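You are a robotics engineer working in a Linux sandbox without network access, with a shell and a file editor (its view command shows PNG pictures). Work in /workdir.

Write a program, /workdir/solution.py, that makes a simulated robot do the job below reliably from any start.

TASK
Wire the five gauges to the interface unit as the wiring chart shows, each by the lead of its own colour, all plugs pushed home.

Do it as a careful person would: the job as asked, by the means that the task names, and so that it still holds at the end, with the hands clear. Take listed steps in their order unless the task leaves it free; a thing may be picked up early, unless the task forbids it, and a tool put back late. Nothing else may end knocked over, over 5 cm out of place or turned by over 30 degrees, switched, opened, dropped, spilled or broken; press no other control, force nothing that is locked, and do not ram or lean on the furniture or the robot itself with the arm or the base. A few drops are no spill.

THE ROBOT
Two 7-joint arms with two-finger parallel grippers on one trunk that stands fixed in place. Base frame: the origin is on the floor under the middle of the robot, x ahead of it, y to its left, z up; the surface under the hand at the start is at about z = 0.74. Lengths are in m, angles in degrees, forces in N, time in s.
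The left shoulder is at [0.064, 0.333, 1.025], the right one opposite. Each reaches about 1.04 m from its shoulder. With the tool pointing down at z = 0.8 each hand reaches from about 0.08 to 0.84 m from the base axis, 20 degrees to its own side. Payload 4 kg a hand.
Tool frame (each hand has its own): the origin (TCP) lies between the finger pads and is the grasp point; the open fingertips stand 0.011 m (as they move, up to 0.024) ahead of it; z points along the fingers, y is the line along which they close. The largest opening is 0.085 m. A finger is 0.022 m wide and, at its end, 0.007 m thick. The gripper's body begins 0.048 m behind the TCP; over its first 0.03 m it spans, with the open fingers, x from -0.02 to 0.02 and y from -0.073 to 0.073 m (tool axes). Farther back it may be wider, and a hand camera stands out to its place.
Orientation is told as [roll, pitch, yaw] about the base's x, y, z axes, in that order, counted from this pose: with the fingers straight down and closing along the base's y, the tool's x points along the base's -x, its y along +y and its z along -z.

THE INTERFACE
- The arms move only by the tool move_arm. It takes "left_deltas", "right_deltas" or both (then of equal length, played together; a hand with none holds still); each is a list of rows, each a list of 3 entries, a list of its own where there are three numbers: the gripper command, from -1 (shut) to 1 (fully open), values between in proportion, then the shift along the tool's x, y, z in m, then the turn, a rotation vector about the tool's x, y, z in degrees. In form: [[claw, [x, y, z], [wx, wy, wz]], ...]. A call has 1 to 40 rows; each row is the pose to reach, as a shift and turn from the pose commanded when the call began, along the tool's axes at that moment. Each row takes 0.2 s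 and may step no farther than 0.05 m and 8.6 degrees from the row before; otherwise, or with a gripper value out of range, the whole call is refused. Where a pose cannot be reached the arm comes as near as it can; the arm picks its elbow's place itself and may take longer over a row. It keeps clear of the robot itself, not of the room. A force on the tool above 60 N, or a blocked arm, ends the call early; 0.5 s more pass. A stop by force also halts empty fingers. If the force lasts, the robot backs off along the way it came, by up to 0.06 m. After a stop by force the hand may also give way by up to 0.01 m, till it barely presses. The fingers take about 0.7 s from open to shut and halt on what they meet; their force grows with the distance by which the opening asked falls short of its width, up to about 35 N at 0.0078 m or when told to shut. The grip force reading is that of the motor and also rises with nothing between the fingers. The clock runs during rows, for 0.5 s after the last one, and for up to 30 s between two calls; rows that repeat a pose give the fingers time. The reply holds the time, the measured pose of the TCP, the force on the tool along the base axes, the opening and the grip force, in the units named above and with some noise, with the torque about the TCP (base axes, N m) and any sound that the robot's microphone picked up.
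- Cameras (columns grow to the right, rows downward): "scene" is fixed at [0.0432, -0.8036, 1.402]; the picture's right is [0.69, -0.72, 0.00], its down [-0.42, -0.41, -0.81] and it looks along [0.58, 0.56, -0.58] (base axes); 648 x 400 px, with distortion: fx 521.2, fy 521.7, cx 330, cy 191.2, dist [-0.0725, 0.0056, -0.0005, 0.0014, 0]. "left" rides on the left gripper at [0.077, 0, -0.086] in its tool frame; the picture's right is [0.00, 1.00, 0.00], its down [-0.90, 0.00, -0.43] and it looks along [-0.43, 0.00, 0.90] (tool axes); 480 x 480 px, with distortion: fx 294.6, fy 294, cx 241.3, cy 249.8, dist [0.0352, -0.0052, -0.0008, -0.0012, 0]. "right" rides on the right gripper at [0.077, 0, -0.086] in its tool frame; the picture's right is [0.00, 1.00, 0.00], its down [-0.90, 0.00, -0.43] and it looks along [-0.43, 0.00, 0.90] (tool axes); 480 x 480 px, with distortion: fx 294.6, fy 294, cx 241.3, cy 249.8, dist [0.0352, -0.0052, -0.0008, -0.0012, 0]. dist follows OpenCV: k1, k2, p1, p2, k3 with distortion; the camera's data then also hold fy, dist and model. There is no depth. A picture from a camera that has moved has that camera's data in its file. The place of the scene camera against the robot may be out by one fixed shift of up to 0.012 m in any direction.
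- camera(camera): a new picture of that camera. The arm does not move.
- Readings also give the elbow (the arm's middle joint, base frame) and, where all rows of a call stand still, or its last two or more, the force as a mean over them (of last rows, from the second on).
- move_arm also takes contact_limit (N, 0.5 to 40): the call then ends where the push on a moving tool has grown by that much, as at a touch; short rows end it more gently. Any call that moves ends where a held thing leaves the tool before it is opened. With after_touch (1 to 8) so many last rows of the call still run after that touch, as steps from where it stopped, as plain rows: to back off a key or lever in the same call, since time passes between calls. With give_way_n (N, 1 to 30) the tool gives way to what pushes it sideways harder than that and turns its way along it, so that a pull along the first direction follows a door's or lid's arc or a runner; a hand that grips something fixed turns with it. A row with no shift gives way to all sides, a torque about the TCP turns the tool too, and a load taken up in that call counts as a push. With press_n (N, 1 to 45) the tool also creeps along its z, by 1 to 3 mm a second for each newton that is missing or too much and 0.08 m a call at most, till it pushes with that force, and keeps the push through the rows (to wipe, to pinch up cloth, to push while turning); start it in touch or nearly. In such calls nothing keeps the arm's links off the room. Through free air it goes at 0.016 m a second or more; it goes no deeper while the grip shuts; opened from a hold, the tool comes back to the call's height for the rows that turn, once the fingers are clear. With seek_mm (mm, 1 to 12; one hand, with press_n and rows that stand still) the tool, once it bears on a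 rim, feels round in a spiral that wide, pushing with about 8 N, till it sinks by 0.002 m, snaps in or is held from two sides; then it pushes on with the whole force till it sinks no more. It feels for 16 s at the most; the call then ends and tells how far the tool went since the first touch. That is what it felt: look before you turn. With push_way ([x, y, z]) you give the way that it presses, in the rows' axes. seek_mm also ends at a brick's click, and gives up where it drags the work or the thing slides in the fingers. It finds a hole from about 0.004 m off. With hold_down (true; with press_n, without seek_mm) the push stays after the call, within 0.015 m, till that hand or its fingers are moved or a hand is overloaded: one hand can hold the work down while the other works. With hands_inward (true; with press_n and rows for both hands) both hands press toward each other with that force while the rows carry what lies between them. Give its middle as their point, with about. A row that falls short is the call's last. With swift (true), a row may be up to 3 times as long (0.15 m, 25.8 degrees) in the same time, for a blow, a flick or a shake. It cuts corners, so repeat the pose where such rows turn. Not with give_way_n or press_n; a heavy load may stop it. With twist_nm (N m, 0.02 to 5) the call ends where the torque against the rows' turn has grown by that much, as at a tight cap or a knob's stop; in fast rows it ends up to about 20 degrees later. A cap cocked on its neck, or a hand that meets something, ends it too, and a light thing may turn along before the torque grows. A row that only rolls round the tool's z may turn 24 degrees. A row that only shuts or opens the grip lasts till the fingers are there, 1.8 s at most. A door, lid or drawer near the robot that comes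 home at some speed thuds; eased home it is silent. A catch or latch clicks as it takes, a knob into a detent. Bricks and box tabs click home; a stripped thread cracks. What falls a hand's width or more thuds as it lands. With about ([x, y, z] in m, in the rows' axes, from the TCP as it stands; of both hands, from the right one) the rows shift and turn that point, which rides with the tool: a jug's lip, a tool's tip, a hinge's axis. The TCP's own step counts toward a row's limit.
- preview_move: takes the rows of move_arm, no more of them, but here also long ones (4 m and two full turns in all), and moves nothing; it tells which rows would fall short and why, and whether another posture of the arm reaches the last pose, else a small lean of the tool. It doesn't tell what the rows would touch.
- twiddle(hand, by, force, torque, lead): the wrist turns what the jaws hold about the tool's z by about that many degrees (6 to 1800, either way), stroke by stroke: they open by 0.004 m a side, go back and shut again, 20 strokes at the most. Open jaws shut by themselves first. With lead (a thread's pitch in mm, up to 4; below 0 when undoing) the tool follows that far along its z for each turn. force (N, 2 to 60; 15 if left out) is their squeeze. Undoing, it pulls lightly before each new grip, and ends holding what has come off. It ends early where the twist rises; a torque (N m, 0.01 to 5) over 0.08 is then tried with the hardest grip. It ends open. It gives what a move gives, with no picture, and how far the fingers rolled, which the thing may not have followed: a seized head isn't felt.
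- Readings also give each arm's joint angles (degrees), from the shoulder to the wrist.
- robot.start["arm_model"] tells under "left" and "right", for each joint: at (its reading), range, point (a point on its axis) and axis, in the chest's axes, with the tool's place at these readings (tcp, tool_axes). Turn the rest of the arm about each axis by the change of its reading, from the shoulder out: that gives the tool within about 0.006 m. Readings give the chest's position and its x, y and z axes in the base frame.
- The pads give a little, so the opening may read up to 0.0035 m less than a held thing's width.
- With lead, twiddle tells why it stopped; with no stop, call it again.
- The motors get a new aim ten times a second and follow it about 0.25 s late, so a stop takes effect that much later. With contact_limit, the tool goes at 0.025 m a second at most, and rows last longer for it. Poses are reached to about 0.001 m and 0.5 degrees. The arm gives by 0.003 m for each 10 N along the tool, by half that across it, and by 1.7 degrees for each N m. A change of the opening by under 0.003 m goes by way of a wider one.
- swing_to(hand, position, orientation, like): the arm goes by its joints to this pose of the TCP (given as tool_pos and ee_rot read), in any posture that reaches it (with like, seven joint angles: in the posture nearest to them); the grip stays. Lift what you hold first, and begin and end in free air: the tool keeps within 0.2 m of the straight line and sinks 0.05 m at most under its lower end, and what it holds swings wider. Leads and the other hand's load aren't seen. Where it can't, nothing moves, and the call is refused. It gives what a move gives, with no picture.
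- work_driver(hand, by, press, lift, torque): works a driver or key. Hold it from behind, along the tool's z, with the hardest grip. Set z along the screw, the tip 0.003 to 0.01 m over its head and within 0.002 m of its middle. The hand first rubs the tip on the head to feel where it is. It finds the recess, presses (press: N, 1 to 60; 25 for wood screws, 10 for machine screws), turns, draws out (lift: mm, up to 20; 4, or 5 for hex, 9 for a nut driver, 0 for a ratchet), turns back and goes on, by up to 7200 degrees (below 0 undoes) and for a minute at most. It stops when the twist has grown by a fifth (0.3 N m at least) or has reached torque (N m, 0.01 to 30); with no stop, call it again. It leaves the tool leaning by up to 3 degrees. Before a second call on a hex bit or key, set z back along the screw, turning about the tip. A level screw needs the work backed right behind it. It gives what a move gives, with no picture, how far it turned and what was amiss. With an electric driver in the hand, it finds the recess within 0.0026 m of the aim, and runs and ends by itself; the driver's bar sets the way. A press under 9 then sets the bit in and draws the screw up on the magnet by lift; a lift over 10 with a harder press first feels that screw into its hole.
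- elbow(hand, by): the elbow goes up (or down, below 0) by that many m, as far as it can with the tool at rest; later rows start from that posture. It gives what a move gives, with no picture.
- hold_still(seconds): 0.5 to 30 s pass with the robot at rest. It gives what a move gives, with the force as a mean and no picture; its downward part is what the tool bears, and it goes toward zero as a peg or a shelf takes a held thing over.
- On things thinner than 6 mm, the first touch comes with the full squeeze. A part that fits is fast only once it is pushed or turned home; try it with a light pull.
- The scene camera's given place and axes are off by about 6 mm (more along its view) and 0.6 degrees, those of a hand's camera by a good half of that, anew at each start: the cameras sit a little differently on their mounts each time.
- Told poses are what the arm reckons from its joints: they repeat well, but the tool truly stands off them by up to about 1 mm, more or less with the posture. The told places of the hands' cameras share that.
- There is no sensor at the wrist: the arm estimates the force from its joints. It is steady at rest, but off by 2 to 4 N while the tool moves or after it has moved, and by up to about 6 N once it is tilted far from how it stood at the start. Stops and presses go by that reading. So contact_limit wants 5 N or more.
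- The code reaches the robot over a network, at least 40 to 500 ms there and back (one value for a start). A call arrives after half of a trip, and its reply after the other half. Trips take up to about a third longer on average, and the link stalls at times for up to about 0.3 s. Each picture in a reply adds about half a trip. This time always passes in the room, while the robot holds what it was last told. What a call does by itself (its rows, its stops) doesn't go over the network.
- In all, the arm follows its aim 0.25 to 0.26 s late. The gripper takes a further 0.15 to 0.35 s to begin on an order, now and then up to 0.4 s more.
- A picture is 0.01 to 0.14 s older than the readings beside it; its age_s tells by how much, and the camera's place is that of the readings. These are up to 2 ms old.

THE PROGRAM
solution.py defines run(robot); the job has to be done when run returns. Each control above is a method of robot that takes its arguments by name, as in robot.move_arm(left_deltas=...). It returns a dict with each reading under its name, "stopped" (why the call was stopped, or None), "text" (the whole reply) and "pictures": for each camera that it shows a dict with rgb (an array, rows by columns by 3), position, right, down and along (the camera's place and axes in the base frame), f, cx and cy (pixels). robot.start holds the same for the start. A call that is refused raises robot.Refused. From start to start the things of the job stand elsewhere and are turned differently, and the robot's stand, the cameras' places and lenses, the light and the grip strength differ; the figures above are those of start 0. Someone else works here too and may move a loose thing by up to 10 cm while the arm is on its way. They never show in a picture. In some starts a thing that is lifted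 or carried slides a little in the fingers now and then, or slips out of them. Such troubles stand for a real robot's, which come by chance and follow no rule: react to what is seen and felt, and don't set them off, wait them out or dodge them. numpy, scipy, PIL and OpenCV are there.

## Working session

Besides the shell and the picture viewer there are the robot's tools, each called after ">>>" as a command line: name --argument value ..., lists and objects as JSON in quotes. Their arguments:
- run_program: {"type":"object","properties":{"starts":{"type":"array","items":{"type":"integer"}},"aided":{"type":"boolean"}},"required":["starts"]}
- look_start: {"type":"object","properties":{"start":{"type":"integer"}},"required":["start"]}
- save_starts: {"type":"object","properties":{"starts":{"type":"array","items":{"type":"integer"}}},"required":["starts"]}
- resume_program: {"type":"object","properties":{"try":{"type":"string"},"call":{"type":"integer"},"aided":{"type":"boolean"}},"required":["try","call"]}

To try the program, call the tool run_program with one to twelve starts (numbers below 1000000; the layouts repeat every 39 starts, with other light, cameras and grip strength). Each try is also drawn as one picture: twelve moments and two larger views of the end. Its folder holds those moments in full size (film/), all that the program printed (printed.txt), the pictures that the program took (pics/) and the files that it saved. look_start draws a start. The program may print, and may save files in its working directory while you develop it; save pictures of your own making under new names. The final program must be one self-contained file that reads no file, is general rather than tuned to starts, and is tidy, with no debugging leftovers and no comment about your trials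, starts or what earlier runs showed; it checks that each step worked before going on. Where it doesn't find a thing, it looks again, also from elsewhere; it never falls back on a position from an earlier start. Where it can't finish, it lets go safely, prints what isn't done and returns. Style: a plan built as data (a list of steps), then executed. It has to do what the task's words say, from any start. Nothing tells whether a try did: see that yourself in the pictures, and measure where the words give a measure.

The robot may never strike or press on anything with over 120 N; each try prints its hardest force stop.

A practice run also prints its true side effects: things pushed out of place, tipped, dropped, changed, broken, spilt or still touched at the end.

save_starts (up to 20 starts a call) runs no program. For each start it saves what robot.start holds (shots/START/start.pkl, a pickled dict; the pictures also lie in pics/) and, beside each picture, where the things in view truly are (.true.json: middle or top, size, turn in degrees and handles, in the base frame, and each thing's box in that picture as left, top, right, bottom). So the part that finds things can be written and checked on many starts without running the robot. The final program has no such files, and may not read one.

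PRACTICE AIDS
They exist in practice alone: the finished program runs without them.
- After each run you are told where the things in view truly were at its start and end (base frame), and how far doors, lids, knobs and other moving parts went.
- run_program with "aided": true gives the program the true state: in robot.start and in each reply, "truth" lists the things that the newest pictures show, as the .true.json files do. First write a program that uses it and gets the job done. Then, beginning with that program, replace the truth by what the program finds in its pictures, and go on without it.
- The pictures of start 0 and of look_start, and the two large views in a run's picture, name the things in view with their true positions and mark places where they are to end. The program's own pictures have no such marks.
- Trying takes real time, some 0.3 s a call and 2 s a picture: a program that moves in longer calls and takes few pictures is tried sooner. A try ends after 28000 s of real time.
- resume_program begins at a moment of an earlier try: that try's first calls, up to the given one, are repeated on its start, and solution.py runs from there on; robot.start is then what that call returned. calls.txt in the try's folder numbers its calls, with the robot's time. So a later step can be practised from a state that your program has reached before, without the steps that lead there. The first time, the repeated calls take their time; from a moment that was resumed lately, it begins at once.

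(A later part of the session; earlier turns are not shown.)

```bash
cd /workdir && cat src/3*.py src/4*.py src/5*.py
```

```text
# ---------------------------------------------------------------- sockets

@dataclass(eq=False)
class Panel:
    """The upright front of a box with a row of five ringed sockets, counted from the left."""
    name: str
    pitch: float
    ring_outer: float
    dark_rings: bool
    width: float
    tiers: tuple  # (setback, height) of each tier of the box
    middle: np.ndarray = None
    yaw: float = 0.0

    @property
    def inward(self):
        return bearing(self.yaw)

    @property
    def right(self):
        return bearing(self.yaw - 90)

    def hole(self, index):
        return self.middle + (index - 2) * self.pitch * self.right

    def around(self, index, reach):
        """Points of the front round a socket, a millimetre apart."""
        offsets = np.arange(-reach, reach + 1e-6, 0.001)
        return (self.hole(index) + offsets[:, None, None] * self.right + offsets[:, None] * UP).reshape(-1, 3)

    def gap(self, points):
        """Level distance of points from the box and all that lies behind it."""
        offset = points - self.middle
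        return np.maximum(-offset @ self.inward, np.abs(offset @ self.right) - self.width / 2)

    def hides(self, points, eye):
        """Which points of the bench the box hides from an eye."""
        hidden = self.gap(points) < 0.002
        for (setback, height), part in itertools.product(self.tiers, (0.5, 1.0)):
            passing = points + (eye - points) * part * height / (eye - points)[..., 2:]
            hidden |= self.gap(passing - setback * self.inward) < 0.002
        return hidden

    def top(self, margin=0.0):
        """A point for each square millimetre of the box's top and a margin round it."""
        half = self.width / 2 - 0.005 + margin
        across, along = np.meshgrid(np.arange(-half, half, 0.001), np.arange(0.004 - margin, 0.076 + margin, 0.001))
        level = self.middle + (self.tiers[0][1] - SOCKET_HEIGHT) * UP
        return level + across[..., None] * self.right + along[..., None] * self.inward

    def moved(self, right, inward, turn):
        return replace(self, middle=self.middle + right * self.right + inward * self.inward, yaw=self.yaw + turn)

    def spokes(self, count):
        angle = np.arange(count)[:, None] * 2 * np.pi / count
        return np.cos(angle) * self.right + np.sin(angle) * UP


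def ring_contrast(view, panel, centres, hidden_share):
    """How clearly a ring stands out round each centre, and the colour by which it does."""
    spokes = panel.spokes(16)
    radii = (0.0054, (RING_INNER + panel.ring_outer) / 2, panel.ring_outer + 0.002)
    inside, ring, outside = (view.at(centres[..., None, :] + spokes * r) for r in radii)
    over_inside, over_outside = np.nan_to_num(ring - inside), np.nan_to_num(ring - outside)
    tint = unit((over_inside + over_outside).mean(-2))
    steps = np.minimum((over_inside * tint[..., None, :]).sum(-1), (over_outside * tint[..., None, :]).sum(-1))
    hidden = int(hidden_share * len(spokes))
    contrast = np.sort(steps, -1)[..., hidden:hidden + 6].mean(-1)
    return np.where((tint.max(-1) < 0) == panel.dark_rings, contrast, 0.0), tint


def find_panel(view, panel, height):
    """Search a whole picture for the panel's row of rings; true if it was found and placed."""
    xs, ys = np.arange(0.10, 0.62, 0.003), np.arange(-0.42, 0.42, 0.002)
    grid = np.stack(np.meshgrid(xs + view.position[0], ys + view.position[1], [height], indexing="ij"), -1)[:, :, 0]
    score = np.concatenate([ring_contrast(view, panel, part, 0.1)[0] for part in np.array_split(grid, 12)])
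    cells = tuple(peaks(score, 6.0, 9, 40).T)
    rings, strengths = grid[cells], score[cells]
    rows = []
    for first, last in itertools.permutations(rings, 2):
        span = last - first
        stretch = np.linalg.norm(span) / (4 * panel.pitch)
        if abs(stretch - 1) < 0.15 and -span[1] > 1.5 * abs(span[0]):
            gaps = np.linalg.norm(np.linspace(first, last, 5)[:, None] - rings, axis=-1)
            if gaps.min(1).max() < 0.006:
                rows.append((strengths[gaps.argmin(1)].sum(), first, last, stretch))
    if not rows:
        return False
    _, first, last, stretch = max(rows, key=lambda row: row[0])
    panel.middle = view.position + ((first + last) / 2 - view.position) / stretch
    panel.yaw = np.degrees(np.arctan2(last[0] - first[0], first[1] - last[1]))
    return True


def bare_ring(view, panel, index):
    """How clearly a socket's ring shows all the way round, which it does not behind a plug."""
    return ring_contrast(view, panel, panel.around(index, 0.002), 0.0)[0].max()


def find_ring(view, panel, index, reach):
    """The point of the panel's plane at which a socket's ring is seen, or None."""
    centres = panel.around(index, reach)
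    contrast, tints = ring_contrast(view, panel, centres, 0.25)
    best = contrast.argmax()
    if contrast[best] < 15:
        return None
    centre, spokes = centres[best], panel.spokes(40)
    plane = np.array([panel.right, UP])
    radii = np.arange(0.004, 0.0155, 0.0001)
    for _ in range(2):
        profile = view.at(centre + spokes[:, None] * radii[:, None]) @ tints[best]
        slope = np.nan_to_num(ndimage.gaussian_filter1d(profile, 4, axis=1, order=1))
        misses = np.array([radii[np.where(np.abs(radii - edge) < 0.002, sign * slope, -np.inf).argmax(1)] - edge
                           for edge, sign in ((RING_INNER, 1), (panel.ring_outer, -1))]) * 1000
        fit = optimize.least_squares(lambda q: (misses - q[2:, None] - spokes @ plane.T @ q[:2]).ravel(),
                                     np.zeros(4), loss="cauchy", f_scale=0.2)
        centre = centre + fit.x[:2] @ plane / 1000
    return centre if np.mean(np.abs(fit.fun) < 0.4) > 0.6 else None


def ring_sightings(view, panels, reach):
    """(view, panel, index, pixel) for every ring that a picture shows."""
    found = [(panel, index, find_ring(view, panel, index, reach)) for panel in panels for index in range(5)]
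    return [(view, panel, index, view.project(point)) for panel, index, point in found if point is not None]


def finger_sighting(view, position, axes):
    """(view, point, column): a point on the seam of the shut fingers, and where it shows before a light ground."""
    across, along = np.meshgrid(np.arange(-0.028, 0.028, 0.0002), np.arange(-0.012, 0.034, 0.001))
    strip = position + np.dstack([0 * across + FINGER_HALF_WIDTH, across, along]) @ axes.T
    light = view.at(strip).max(-1)
    dark = ndimage.binary_opening(light < np.percentile(light, (10, 85)).mean(), np.ones((3, 40)))
    if not dark.any():
        raise Setback("the fingers were not seen")
    tips = np.median(dark[dark.any(1)][-10:], 0)
    seam = position + axes @ (FINGER_HALF_WIDTH, 0, 0.014)
    offset = across.min() + 0.0001 * np.convolve(tips, tips).argmax()
    return view, seam, view.project(seam + offset * axes[:, 1])[0]


def adjust(sightings, fingers, panels, mount_error, height, height_doubt):
    """Fit the camera's mount error and the panels' places; gives the error and the misfit in pixels."""
    finger_view, seam, seam_column = fingers
    views = {finger_view, *(sighting[0] for sighting in sightings)}

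    def misfit(values):
        for view in views:
            view.place(values[:6])
        for panel, place in zip(panels, values[6:].reshape(-1, 4)):
            panel.middle, panel.yaw = place[:3].copy(), np.degrees(place[3])
        pixels = [view.project(panel.hole(index)) - pixel for view, panel, index, pixel in sightings]
        pixels = np.ravel(pixels) / 0.5
        return np.r_[np.sign(pixels) * np.sqrt(2 * np.hypot(1, pixels) - 2), values[:3] / 0.006,
                     values[3:6] / 0.02, (values[8::4] - height) / height_doubt,
                     (finger_view.project(seam)[0] - seam_column) / 0.1]

    begin = np.r_[mount_error, np.ravel([[*panel.middle, np.radians(panel.yaw)] for panel in panels])]
    values = optimize.least_squares(misfit, begin, x_scale=1e-3, max_nfev=40).x
    return values[:6], 0.5 * np.median(np.abs(misfit(values)[:2 * len(sightings)]))


def check_panel(view, panel):
    """How far to the right and inward the panel's rings show from their known place, and how clearly."""
    spokes = np.tile(panel.spokes(20), (2, 1))
    signs = np.repeat([1.0, -1.0], 20) * (-1 if panel.dark_rings else 1)
    rims = np.repeat([RING_INNER, panel.ring_outer], 20)[:, None] * spokes
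    points = np.array([panel.hole(index) + rims for index in range(5)])
    across = unit(view.project(points + 0.001 * spokes) - view.project(points)) * signs[:, None]

    def rate(shifts, blur):
        moved = points + (shifts @ [panel.right, panel.inward])[:, None, None]
        strength = view.edge(view.project(moved), blur * across).max(-1).clip(0)
        return np.sqrt(np.prod(np.split(strength / (strength + 0.3), 2, -1), 0)).mean((1, 2))

    return best_fit(rate, (0, 0), 0.012 * np.eye(2), 25)


def marks_on_top(view, panel, margin=0.0):
    """The fine dark marks on a box's top as from straight above, freed of light and shade."""
    grey = cv2.GaussianBlur(np.nan_to_num(view.at(panel.top(margin)).mean(-1)), (0, 0), 0.7) + 25
    return 1 - grey / ndimage.grey_closing(grey, 9)


def follow_panel(view, panel, marks):
    """Place the panel where its marks are seen now; gives how far it has moved, or None if it is not seen."""
    def likeness(box, margin=0.0):
        return cv2.matchTemplate(marks_on_top(view, box, margin), marks, cv2.TM_CCOEFF_NORMED)

    turns = np.arange(-30, 31, 2)
    scores = np.array([likeness(panel.moved(0, 0, turn), 0.12) for turn in turns])
    turn, along, across = np.unravel_index(scores.argmax(), scores.shape)
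    rough = panel.moved(0, 0, turns[turn]).moved(across / 1000 - 0.12, along / 1000 - 0.12, 0)
    fit = optimize.minimize(lambda change: -likeness(rough.moved(*change)).max(), np.zeros(3), method="Nelder-Mead",
                            options={"initial_simplex": np.eye(4, 3) * (0.001, 0.001, 1), "maxfev": 120})
    if -fit.fun < 0.5:
        return None
    found = rough.moved(*fit.x)
    moved = np.abs(found.top() - panel.top()).max()
    if moved > 0.0012:
        panel.middle, panel.yaw = found.middle, found.yaw
    return moved


# ---------------------------------------------------------------- chart

def hue_misfit(colours, name):
    """How far colours, balanced on something grey, are from a lead's hue."""
    shares = colours / (colours.sum(-1, keepdims=True) + 1e-6)
    return np.linalg.norm(shares - np.array(HUES.get(name, (1 / 3,) * 3)), axis=-1)


def read_gauge_sockets(views, gauges):
    """Which socket of the gauge frame belongs to each colour, by the colour of its ring."""
    rim = gauges.spokes(24) * (RING_INNER + gauges.ring_outer) / 2
    rings = np.array([np.nanmedian(np.concatenate([view.clear_at(gauges.hole(index) + rim) for view in views]), 0)
                      for index in range(5)])
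    white = rings[rings.min(1).argmax()]
    _, sockets = optimize.linear_sum_assignment([hue_misfit(rings / white, name) for name in COLOURS])
    return dict(zip(COLOURS, sockets.tolist()))


def find_chart(view):
    """The row of each hue and the warp from (column, row) to pixels, or None.

    A row of the chart has a coloured disc at column 0 and a coloured bar at column 1.
    """
    paper = ndimage.grey_closing(cv2.GaussianBlur(view.rgb, (0, 0), 1.5), (45, 45, 1))
    balanced = cv2.GaussianBlur(view.rgb, (0, 0), 0.8) / np.maximum(paper, 1)
    nearest = np.argmin([hue_misfit(balanced, name) for name in COLOURS], 0)
    on_paper = paper.min(-1) > 0.6 * np.percentile(paper.min(-1), 90)
    options = []
    for number in range(len(HUES)):
        mask = (on_paper & (nearest == number) & (balanced.max(-1) > 0.4)).astype(np.uint8)
        thickness = cv2.distanceTransform(mask, cv2.DIST_L2, 5)
        labels, count = ndimage.label(thickness > 1.5)
        blobs = []
        for label in range(1, count + 1):
            radius = thickness[labels == label].max()
            core = (labels == label) & (thickness > 0.6 * radius)
            blobs.append((np.argwhere(core).mean(0)[::-1], radius))
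        options.append([(disc, bar) for (disc, radius), (bar, slim) in itertools.permutations(blobs, 2)
                        if slim < 0.6 * radius and 7 < (disc[0] - bar[0]) / radius < 14
                        and abs(disc[1] - bar[1]) < 3 * radius])
    for marks in map(np.array, itertools.product(*options)):
        heights = marks[:, 0, 1]
        spacing = max(np.median(np.diff(np.sort(heights))), 1.0)
        rows = np.round((heights.max() - heights) / spacing)
        layout = np.array([[(0.0, row), (1.0, row)] for row in rows]).reshape(-1, 1, 2)
        warp = cv2.findHomography(layout, marks.reshape(-1, 1, 2))[0] if len(set(rows)) == len(HUES) else None
        if warp is not None and np.abs(cv2.perspectiveTransform(layout, warp) - marks.reshape(-1, 1, 2)).max() < 2.5:
            return rows, warp
    return None


def read_chart(view, label_view, interface):
    """The interface socket for each colour: the one labelled like the end of its row.  None if unclear."""
    chart = find_chart(view)
    if chart is None:
        return None
    rows, warp = chart
    across, down = np.meshgrid(np.arange(-16, 17), np.arange(-19, 20))
    label_area = 0.0005 * (across[..., None] * interface.right + (45 - down[..., None]) * UP)
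    labels = [label_view.at(interface.hole(index) + label_area).mean(-1) for index in range(5)]
    across, down = np.meshgrid(np.arange(-30, 31), np.arange(-29, 30))
    likeness = []
    for row in rows:
        end = view.at_pixels(cv2.perspectiveTransform(np.dstack([1.955 + across / 294, row + down / 68.5]), warp))
        likeness.append([cv2.matchTemplate(np.nan_to_num(end.mean(-1)), np.nan_to_num(label),
                                           cv2.TM_CCOEFF_NORMED).max() for label in labels])
    sockets = np.argmax(likeness, 1).tolist()
    left_over = set(range(5)) - set(sockets)
    if len(left_over) > 1 or np.max(likeness, 1).min() < 0.82:
        return None
    return dict(zip(COLOURS, [*sockets, *left_over]))


# ---------------------------------------------------------------- plugs

@dataclass
class Plug:
    colour: str
    middle: np.ndarray
    yaw: float
    pitch: float = 0.0
    score: float = 0.0
    clutter: float = 0.0   # about how many other cables pass near it

    @property
    def axis(self):
        return bearing(self.yaw, self.pitch)

    def apart(self, other):
        return np.linalg.norm(self.middle - other.middle)


def patch(along, across, yaw):
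    """Level offsets of a grid of points laid along a heading, or along each of several."""
    along, across = (grid.reshape(-1, 1) for grid in np.meshgrid(along, across))
    yaw = np.asarray(yaw, float)[..., None]
    return along * bearing(yaw) + across * bearing(yaw + 90)


class BenchMap:
    """What one picture shows on the bench before the boxes, as layers with a cell for each millimetre."""

    def __init__(self, view, bench, panels, middle, reach):
        self.view = view
        steps = np.arange(-reach, reach, 0.001)
        self.origin = np.array([middle[0] - reach, middle[1] - reach, bench + BODY_RADIUS])
        self.points = np.stack(np.meshgrid(middle[0] + steps, middle[1] + steps, self.origin[2:],
                                           indexing="ij"), -1)[:, :, 0]
        rgb = view.clear_at(self.points)
        on_bench = self.points + (self.points - view.position) * BODY_RADIUS / (view.position[2] - self.origin[2])
        self.seen = np.isfinite(rgb[..., 0]) & ~np.any([panel.hides(on_bench, view.position) for panel in panels], 0)
        nearest_seen = ndimage.distance_transform_edt(~self.seen, return_distances=False, return_indices=True)
        rgb = np.nan_to_num(rgb[tuple(nearest_seen)]).clip(1, 255)
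        ground = cv2.medianBlur(rgb.astype(np.uint8), 71).astype(np.float32)
        for _ in range(2):
            light = (rgb / ground).mean(-1)
            bare = self.seen & (hue_misfit(rgb / ground, "white") < 0.04) & (light > 0.7) & (light < 1.15)
            weight = bare[..., None] * np.ones(3, np.float32)
            ground = (cv2.blur(rgb * weight, (45, 45)) + 0.01 * ground) / (cv2.blur(weight, (45, 45)) + 0.01)
        balanced = rgb / ground
        misfits = np.array([hue_misfit(balanced, name) for name in COLOURS])
        nearest, lit = misfits.argmin(0), self.seen & (balanced.max(-1) > 0.45)
        self.layers = {name: (nearest == number) & lit for number, name in enumerate(COLOURS)}
        headroom = np.clip(255 - ground.min(-1), 20, 0.55 * ground.min(-1))
        self.layers["white"] &= rgb.min(-1) - ground.min(-1) > 0.4 * headroom
        self.layers["lead"] = np.any(list(self.layers.values()), 0)
        self.layers["dark"] = self.seen & (balanced.max(-1) < 0.65) & ~self.layers["lead"]
        self.layers["seen"] = self.seen
        self.plugs = {colour: self.find_plugs(colour) for colour in COLOURS}

    def share(self, layer, points):
        """The share of each set of points that lies in a layer."""
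        cells = np.rint((points[..., :2] - self.origin[:2]) / 0.001).astype(int)
        inside = np.all((cells >= 0) & (cells < len(self.seen)), -1)
        cells = cells * inside[..., None]
        return (self.layers[layer][cells[..., 0], cells[..., 1]] * inside).mean(-1)

    def find_plugs(self, colour):
        """Plugs lying here, perhaps under other leads: a coloured body, a dark boot and a cable in one line."""
        own, covered = self.layers[colour], self.layers["lead"] & ~self.layers[colour]
        self.layers["body"] = own + 0.7 * covered
        self.layers["boot"] = self.layers["dark"] + 0.5 * covered + 0.2 * own
        thick = cv2.blur(own.astype(np.float32), (13, 13)) > 0.35
        booted = cv2.dilate(cv2.erode(self.layers["dark"].astype(np.uint8), np.ones((2, 2))), np.ones((41, 41)))
        solid = cv2.blur(self.layers["lead"].astype(np.float32), (11, 11)) > 0.8
        places = self.points[::2, ::2][(thick & solid & (booted > 0))[::2, ::2]]
        yaws = np.arange(-180, 180, 6)

        def share(layer, along, across):
            return np.array([self.share(layer, places[:, None] + patch(along, across, yaw) / 1000) for yaw in yaws])

        body = share("body", np.linspace(-12, 12, 7), (-5, 0, 5))
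        body *= np.minimum(share(colour, np.linspace(-12, 12, 7), (-5, 0, 5)) / 0.5, 1)
        boot = share("boot", (-21, -19, -17), (-2, 0, 2))
        cable = np.max([share("body", (-36, -32, -28), side) for side in (-1.5, 0, 1.5)], 0)
        spill = share(colour, (-10, 0, 10), (-10, 10)) + share(colour, (-20, 20), (-6, 6))
        score = body * (0.3 + 0.5 * boot + 0.2 * cable) - 0.15 * spill
        found = []
        for cell in np.argsort(-score.max(0)):
            best = score[:, cell].argmax()
            if score[best, cell] > 0.5 and all(np.linalg.norm(places[cell] - plug.middle) > 0.013 for plug in found):
                found.append(Plug(colour, places[cell], float(yaws[best]), score=score[best, cell]))
        for plug in found:
            cable = self.cable(plug)[:14]
            plug.score *= 0.4 + 0.6 * (self.share("body", cable) + 0.07) / (self.share("seen", cable) + 0.1)
        return sorted((plug for plug in found if plug.score > 0.52), key=lambda plug: -plug.score)

    def cable(self, plug):
        """Points along a plug's own cable from the boot on, 4 mm apart."""
        points, yaw = [plug.middle + BOOT_END * plug.axis], plug.yaw + 180
        turns = np.arange(-24, 25, 4)
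        for _ in range(40):
            near, far = (self.share(plug.colour, points[-1] + patch(along, (-0.0015, 0, 0.0015), yaw + turns))
                         for along in np.linspace(0.002, 0.028, 14).reshape(2, 7))
            yaw += turns[(near + 0.2 * far - 0.004 * np.abs(turns)).argmax()]
            points.append(points[-1] + 0.004 * bearing(yaw))
        return np.array(points)

    def stroke(self, points, radius):
        """The cells within a radius of a line through points."""
        cells = np.rint((np.array(points) - self.origin)[:, 1::-1] / 0.001).astype(np.int32)
        return cv2.polylines(np.zeros(self.seen.shape, np.uint8), [cells], False, 1, round(2000 * radius)) > 0

    def clutter(self, plug):
        """About how many cables of other leads pass near a plug."""
        near = plug.middle + patch(np.arange(-0.03, 0.04, 0.002), np.arange(-0.03, 0.031, 0.002), plug.yaw)
        return 14 * (self.share("lead", near) - self.share(plug.colour, near))

    def mark_others(self, plug, cable):
        """Make the layer "others" of all leads but this plug and the beginning of its cable."""
        body = self.stroke([plug.middle - 0.011 * plug.axis, plug.middle + 0.012 * plug.axis], BODY_RADIUS + 0.002)
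        pin = self.stroke([plug.middle, plug.middle + PIN_TIP * plug.axis], 0.004)
        own = (body | self.stroke(cable, CABLE_RADIUS + 0.0015)) & self.layers[plug.colour] | pin & self.layers["white"]
        others = ndimage.binary_opening(self.layers["lead"] & ~own, np.ones((2, 2)))
        alike = ndimage.binary_opening(others & self.layers[plug.colour], np.ones((3, 3)))
        self.layers["others"] = others | own & ndimage.binary_dilation(alike, iterations=9)


def outline(view, middles, axes):
    """Pixels on the edges of plugs seen from behind, their outward normals, and which edges are the boot's."""
    middles, axes = middles[:, None], axes[:, None]
    eye = view.position - middles
    near = unit(eye - axes * (eye * axes).sum(-1, keepdims=True))
    side = np.cross(axes, near)
    edges = [  # from and to, as (along, radius, angle from the side that faces the camera)
        (False, (-0.012, BODY_RADIUS, 87), (0.012, BODY_RADIUS, 87), 10),
        (False, (0.012, BODY_RADIUS, -87), (-0.012, BODY_RADIUS, -87), 10),
        (False, (BODY_HALF, BODY_RADIUS, 65), (BODY_HALF, BODY_RADIUS, -65), 12),
        (False, (-BODY_HALF, BODY_RADIUS, 135), (-BODY_HALF, BODY_RADIUS, 110), 3),
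        (False, (-BODY_HALF, BODY_RADIUS, -110), (-BODY_HALF, BODY_RADIUS, -135), 3),
        (True, (BOOT_END, BOOT_END_RADIUS, 85), (-BODY_HALF, BOOT_RADIUS, 85), 6),
        (True, (-BODY_HALF, BOOT_RADIUS, 70), (-BODY_HALF, BOOT_RADIUS, -70), 10),
        (True, (-BODY_HALF, BOOT_RADIUS, -85), (BOOT_END, BOOT_END_RADIUS, -85), 6),
        (True, (BOOT_END, CABLE_RADIUS, -50), (BOOT_END, CABLE_RADIUS, 50), 4),
    ]
    pixels, normals, on_boot = [], [], []
    for boot, begin, end, count in edges:
        along, radius, angle = np.linspace(begin, end, count).T[..., None]
        angle = np.radians(angle)
        line = view.project(middles + along * axes + radius * (np.cos(angle) * near + np.sin(angle) * side))
        pixels.append(line)
        normals.append(unit(np.gradient(line, axis=1))[..., ::-1] * (-1, 1))
        on_boot += [boot] * count
    return np.hstack(pixels), np.hstack(normals), np.array(on_boot)


def fit_plug(view, plug, along, across, yaw=0, pitch=0):
    """Shift a plug level and turn it, by at most these amounts, till its outline lies on the picture's edges."""
    def rate(poses, blur):
        pixels, normals, on_boot = outline(view, poses[:, :3], bearing(poses[:, 3], poses[:, 4]))
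        step = view.edge(pixels, blur * normals)
        strength = np.where(on_boot, step.max(-1).clip(0), np.abs(step).max(-1))
        return (strength / (strength + 0.4)).mean(1) - 0.002 * np.abs(poses[:, 4] - plug.pitch)

    freedoms = [(*along * bearing(plug.yaw), 0, 0), (*across * bearing(plug.yaw + 90), 0, 0),
                (0, 0, 0, yaw, 0), (0, 0, 0, 0, pitch)]
    pose, score = best_fit(rate, [*plug.middle, plug.yaw, plug.pitch], list(filter(any, freedoms)))
    return Plug(plug.colour, pose[:3], wrap(pose[3]), pose[4], score)


def cable_caught(view, plug):
    """Whether a cable runs on from a held plug's top through the gap between the fingers."""
    gap = patch(np.linspace(0.017, 0.03, 20), np.linspace(-0.0055, 0.0055, 23), plug.yaw).reshape(23, 20, 3)
    return np.ptp(np.log(view.at(plug.middle + BODY_RADIUS * UP + gap) + 25), axis=0).max(-1).min() > 0.6


def slide_in_sight(view, point, normal, anchor):
    """Where the line of sight through a point meets the plane through `anchor`."""
    ray = point - view.position
    return point + ray * ((anchor - point) @ normal) / (ray @ normal)
```

```bash
cd /workdir && cat src/6*.py
```

```text
# ---------------------------------------------------------------- where to grasp

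@dataclass
class Block:
    """Something in the hand's way, as an upright box, and what it costs to touch it."""
    middle: np.ndarray
    yaw: float
    half_length: float
    half_width: float
    top: float
    cost: float

    def depth(self, points):
        offset = points - self.middle
        return np.min([self.half_length - np.abs(offset @ bearing(self.yaw)),
                       self.half_width - np.abs(offset @ bearing(self.yaw + 90)), self.top - points[..., 2]], 0)


@dataclass
class Grasp:
    """Among other cables the fingers come down at `entry` from the grasp, and plough them off the plug."""
    position: np.ndarray
    yaw: float
    width: float
    entry: tuple   # ahead and to the left
    on_body: bool
    reverse: bool
    cost: float = 0.0

    @property
    def entry_width(self):
        return 0.0 if self.entry[0] > 0 else self.width

    def is_like(self, other):
        return (self.entry[0] > 0) == (other.entry[0] > 0) and np.linalg.norm(self.position - other.position) < 0.015

    def on_the_way(self, ahead=1, aside=1):
        """The position with these parts of the entry still to go."""
        shift = np.multiply(self.entry, (ahead, aside)) @ bearing([self.yaw, self.yaw + 90])
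        return self.position + shift + 0.0008 * any(self.entry) * UP


@functools.lru_cache(None)
def hand_hull(width):
    """Points on the outside of the gripper and its camera at this opening, in the tool's axes."""
    half = width / 2
    corners = [(0.011, half + 0.007, 0.025), (0.011, half + 0.014, 0.0), (0.014, half + 0.031, -0.027),
               (0.014, 0.067, -0.07), (0.03, 0.03, -0.09), (0.04, 0.0, -0.09), (0.02, 0.0, -0.048),
               (0.02, half + 0.01, -0.018), (0.011, half, -0.012), (0.011, half, 0.025)]
    edge = np.concatenate([np.linspace(*pair, 3, endpoint=False) for pair in zip(corners, np.roll(corners, -1, 0))])
    camera = list(itertools.product((0.06, 0.11), (-0.025, 0.025), (-0.075, -0.12)))
    return np.concatenate([camera, *(edge * (x, y, 1) for x in (-1, 0, 1) for y in (-1, 1))])


def crowding(blocks, position, axes, width):
    """The cost of having the hand at this pose."""
    points = position + hand_hull(width) @ axes.T
    return sum(block.cost * np.clip(block.depth(points).max() / 0.002 + 1, 0, 3)
               for block in blocks if block.depth(position) > -0.08)


def grasp_cost(area, grasp, blocks):
    """How likely the fingers meet something, or tread on another cable, or catch one between them."""
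    def cables(position, along, reach):
        footprint = patch(np.arange(*along, 0.002), np.linspace(-reach, reach, 21), grasp.yaw)
        return 30 * area.share("others", position + footprint)

    axes = tool_axes(grasp.yaw, WORK_LEAN)
    poses = [(grasp.position, grasp.width)]
    cost = cables(grasp.position, (-0.016, 0.021), grasp.width / 2 + 0.01)
    if any(grasp.entry):
        poses += [(grasp.on_the_way(), grasp.entry_width), (grasp.on_the_way(aside=0), grasp.width)]
        cost = (0.15 * cost + 0.08 * cables(grasp.position, (0.023, 0.034), BODY_RADIUS)
                + cables(grasp.on_the_way(), (-0.012, 0.02), grasp.entry_width / 2 + 0.009))
    return cost + max(crowding(blocks, position, axes, width) + 9 * (not in_reach(position, axes))
                      for position, width in poses)


def plan_grasp(area, plug, blocks, bench, socket):
    """The best way to take a plug.  Where none serves for plugging it in, one to move it to a better place."""
    cable = area.cable(plug)
    area.mark_others(plug, cable)
    holds = [(plug.middle, plug.yaw, True, 4 * socket.snagged * min(area.clutter(plug), 1))]
    for k in range(3, len(cable) - 2, 2):
        if area.share(plug.colour, cable[k - 2:k + 3]) > 0.7:
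            crossed = area.share("others", cable[k:k + 10]) > 0
            holds.append((cable[k], heading(cable[k - 2] - cable[k + 2]), False, 2.5 + 0.04 * k + 0.6 * crossed))
    # Ways of closing in: skew, opening, entry and cost.
    straight = [(skew, PICK_OPENING + 0.0004 * abs(skew), (0, 0), 0.05 * abs(skew)) for skew in (0, -15, 15, -30, 30)]
    straight += [(0, TIGHT_OPENING, (0, 0), 0.7)]
    ploughing = [(0, PICK_OPENING, (0.04, aside), 0.5 + 25 * abs(aside)) for aside in np.arange(-0.024, 0.025, 0.003)]
    ploughing += [(0, PICK_OPENING, (ahead, 0), 0.2 - 10 * ahead) for ahead in (-0.012, -0.02)]
    grasps = []
    for (point, course, on_body, cost), reverse in itertools.product(holds, (False, True)):
        for skew, width, entry, effort in straight + ploughing * (on_body and not reverse):
            yaw = wrap(course + skew + 180 * reverse)
            if LEAST_YAW <= yaw <= MOST_YAW:
                position = np.r_[point[:2], bench + TIP_DROP + 0.0003] - GRIP_BEHIND * on_body * bearing(yaw)
                grasp = Grasp(position, yaw, width - 0.008 * (not on_body), entry, on_body, reverse)
                repeats = sum(grasp.is_like(other) for other in socket.tried)
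                grasp.cost = cost + effort + grasp_cost(area, grasp, blocks) + 2.0 * reverse * on_body + 1.5 * repeats
                grasps.append(grasp)
    best = min(grasps, key=lambda grasp: grasp.cost)
    if grasp_cost(area, best, blocks) > 12:
        raise Setback("the fingers have no room at the plug")
    return best


def free_place(areas, plug, socket, panels):
    """A bare place near by to lay a plug down: well before the boxes, and within its cable's reach."""
    anchors = (plug, socket.plug, socket.mate.plug or socket.mate.goal)
    room = np.r_[patch(np.arange(-0.03, 0.026, 0.003), np.arange(-0.026, 0.027, 0.002), 0),
                 patch(np.arange(-0.06, -0.03, 0.002), np.arange(-0.006, 0.007, 0.002), 0)]
    places, costs = [], []
    for area in areas:
        spots = area.points[::8, ::8].reshape(-1, 3)
        before = np.min([(panel.middle - spots) @ panel.inward for panel in panels], 0)
        lead, own, seen = (area.share(layer, spots[:, None] + room) for layer in ("lead", plug.colour, "seen"))
        to_hand, to_origin, to_other_end = (np.hypot(*(spots - anchor.middle).T[:2]) for anchor in anchors)
        excess = np.clip([0.1 - before, before - 0.24, 0.03 - to_origin, to_other_end - 0.34], 0, None).sum(0)
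        places.append(spots)
        costs.append(20 * lead - 14 * own - 5 * seen + 9 * to_hand + 3 * to_origin + 60 * excess)
    return np.concatenate(places)[np.concatenate(costs).argmin()]


# ---------------------------------------------------------------- in what order

@dataclass(eq=False)
class Socket:
    """A socket, the colour of the lead that belongs in it, and how far the work on it has come."""
    colour: str
    panel: Panel
    index: int
    mate: "Socket" = None   # where the lead's other end belongs
    plug: Plug = None       # the loose plug that is meant for it
    tries: int = 0
    tried: list = field(default_factory=list)   # the grasps made for it so far
    snagged: bool = False   # whether a cable held its plug back when last carried
    ring: float = 0.0       # how clearly its ring shows when bare
    filled: bool = False
    out: float = 0.0        # how far its plug is seen to stand out from home
    presses: int = 0

    @property
    def goal(self):
        return Plug(self.colour, self.panel.hole(self.index) - BODY_HALF * self.panel.inward, self.panel.yaw)

    def __str__(self):
        return f"{self.colour} plug in socket {self.index + 1} of the {self.panel.name}"


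def cable_course(first, second):
    """About where a lead comes to lie between its two plugs."""
    part = np.linspace(0, 1, 40)[:, None]
    begin, end = (plug.middle + BOOT_END * plug.axis for plug in (first, second))
    bulge = np.arange(0.02, 0.4, 0.01)[:, None, None]
    courses = (begin + (end - begin) * part ** 2 * (3 - 2 * part)
               - 3 * bulge * part * (1 - part) * (first.axis * (1 - part) + second.axis * part))
    return courses[np.abs(np.linalg.norm(np.diff(courses, axis=1), axis=-1).sum(1) - CABLE_LENGTH).argmin()]


def covering(course, plug):
    """How much a cable on this course hinders taking a plug, by lying on it or across its cable."""
    along, across = ((course - plug.middle) @ bearing([plug.yaw, plug.yaw + 90]).T).T
    to_plug, to_cable = np.hypot(along, across).min(), np.hypot(along - along.clip(-0.2, 0), across).min()
    return float(0.8 * np.exp(-(to_plug / 0.035) ** 2) + 0.4 * np.exp(-(to_cable / 0.025) ** 2))


def shutting_in(socket, plug):
    """How likely a loose plug is out of the fingers' reach once this socket is filled."""
    offset = socket.panel.hole(socket.index) - plug.middle
    return float(np.exp(-(offset @ socket.panel.right / 0.036) ** 2)
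                 * np.clip((0.09 - abs(offset @ socket.panel.inward)) / 0.035, 0, 1))


def harms(socket, waiting, mate_is_loose):
    """How much harder each waiting socket's plug gets to grasp by filling this one."""
    mate, goal = socket.mate, socket.goal
    course = cable_course(goal, mate.plug)[:18] if mate_is_loose else cable_course(goal, mate.goal)
    harm = {other: (1 + other.plug.clutter) * covering(course, other.plug) + 3 * shutting_in(socket, other.plug)
            for other in waiting}
    if mate_is_loose:
        sides = (mate.plug.middle - [socket.plug.middle, goal.middle]) @ socket.panel.right
        harm[mate] += 0.4 * (sides.prod() < 0) + np.clip(mate.plug.apart(goal) / 0.1 - 3, 0, 1.5)
    return harm


def cheapest_order(sockets):
    """The least harm with which the loose plugs go into their sockets, and the order of sockets for that."""
    waiting = tuple(socket for socket in sockets if socket.plug)
    harm = functools.lru_cache(None)(harms)
    shut = {(other, socket): shutting_in(other, socket.plug) for other in sockets for socket in waiting}

    @functools.lru_cache(None)
    def finish(left):
        urgency = {socket: 0.1 * socket.plug.clutter + 0.04 * (socket.mate not in left) + 0.1 * socket.tries
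                   + 0.5 * sum(shut[other, socket] for other in sockets if other not in left) for socket in left}
        options = []
        for socket in left:
            rest = tuple(other for other in left if other is not socket)
            cost, order = finish(rest)
            cost += sum(harm(socket, waiting, socket.mate in rest)[other] + urgency[other] for other in rest)
            options.append((cost, [socket, *order]))
        return min(options, key=lambda option: option[0], default=(0.0, []))

    return finish(waiting)


def best_order(sockets):
    """The order in which the fewest plugs get buried; a lead's two plugs trade sockets where that helps."""
    cost, order = cheapest_order(sockets)
    for socket in sockets[::2]:
        plugs = socket.plug, socket.mate.plug
        if all(plugs):
            socket.mate.plug, socket.plug = plugs
            traded = cheapest_order(sockets)
            if traded[0] < cost - 24 * socket.goal.apart(socket.mate.goal) ** 2:   # a trade leaves a loop in the lead
                cost, order = traded
            else:
                socket.plug, socket.mate.plug = plugs
    return order
```

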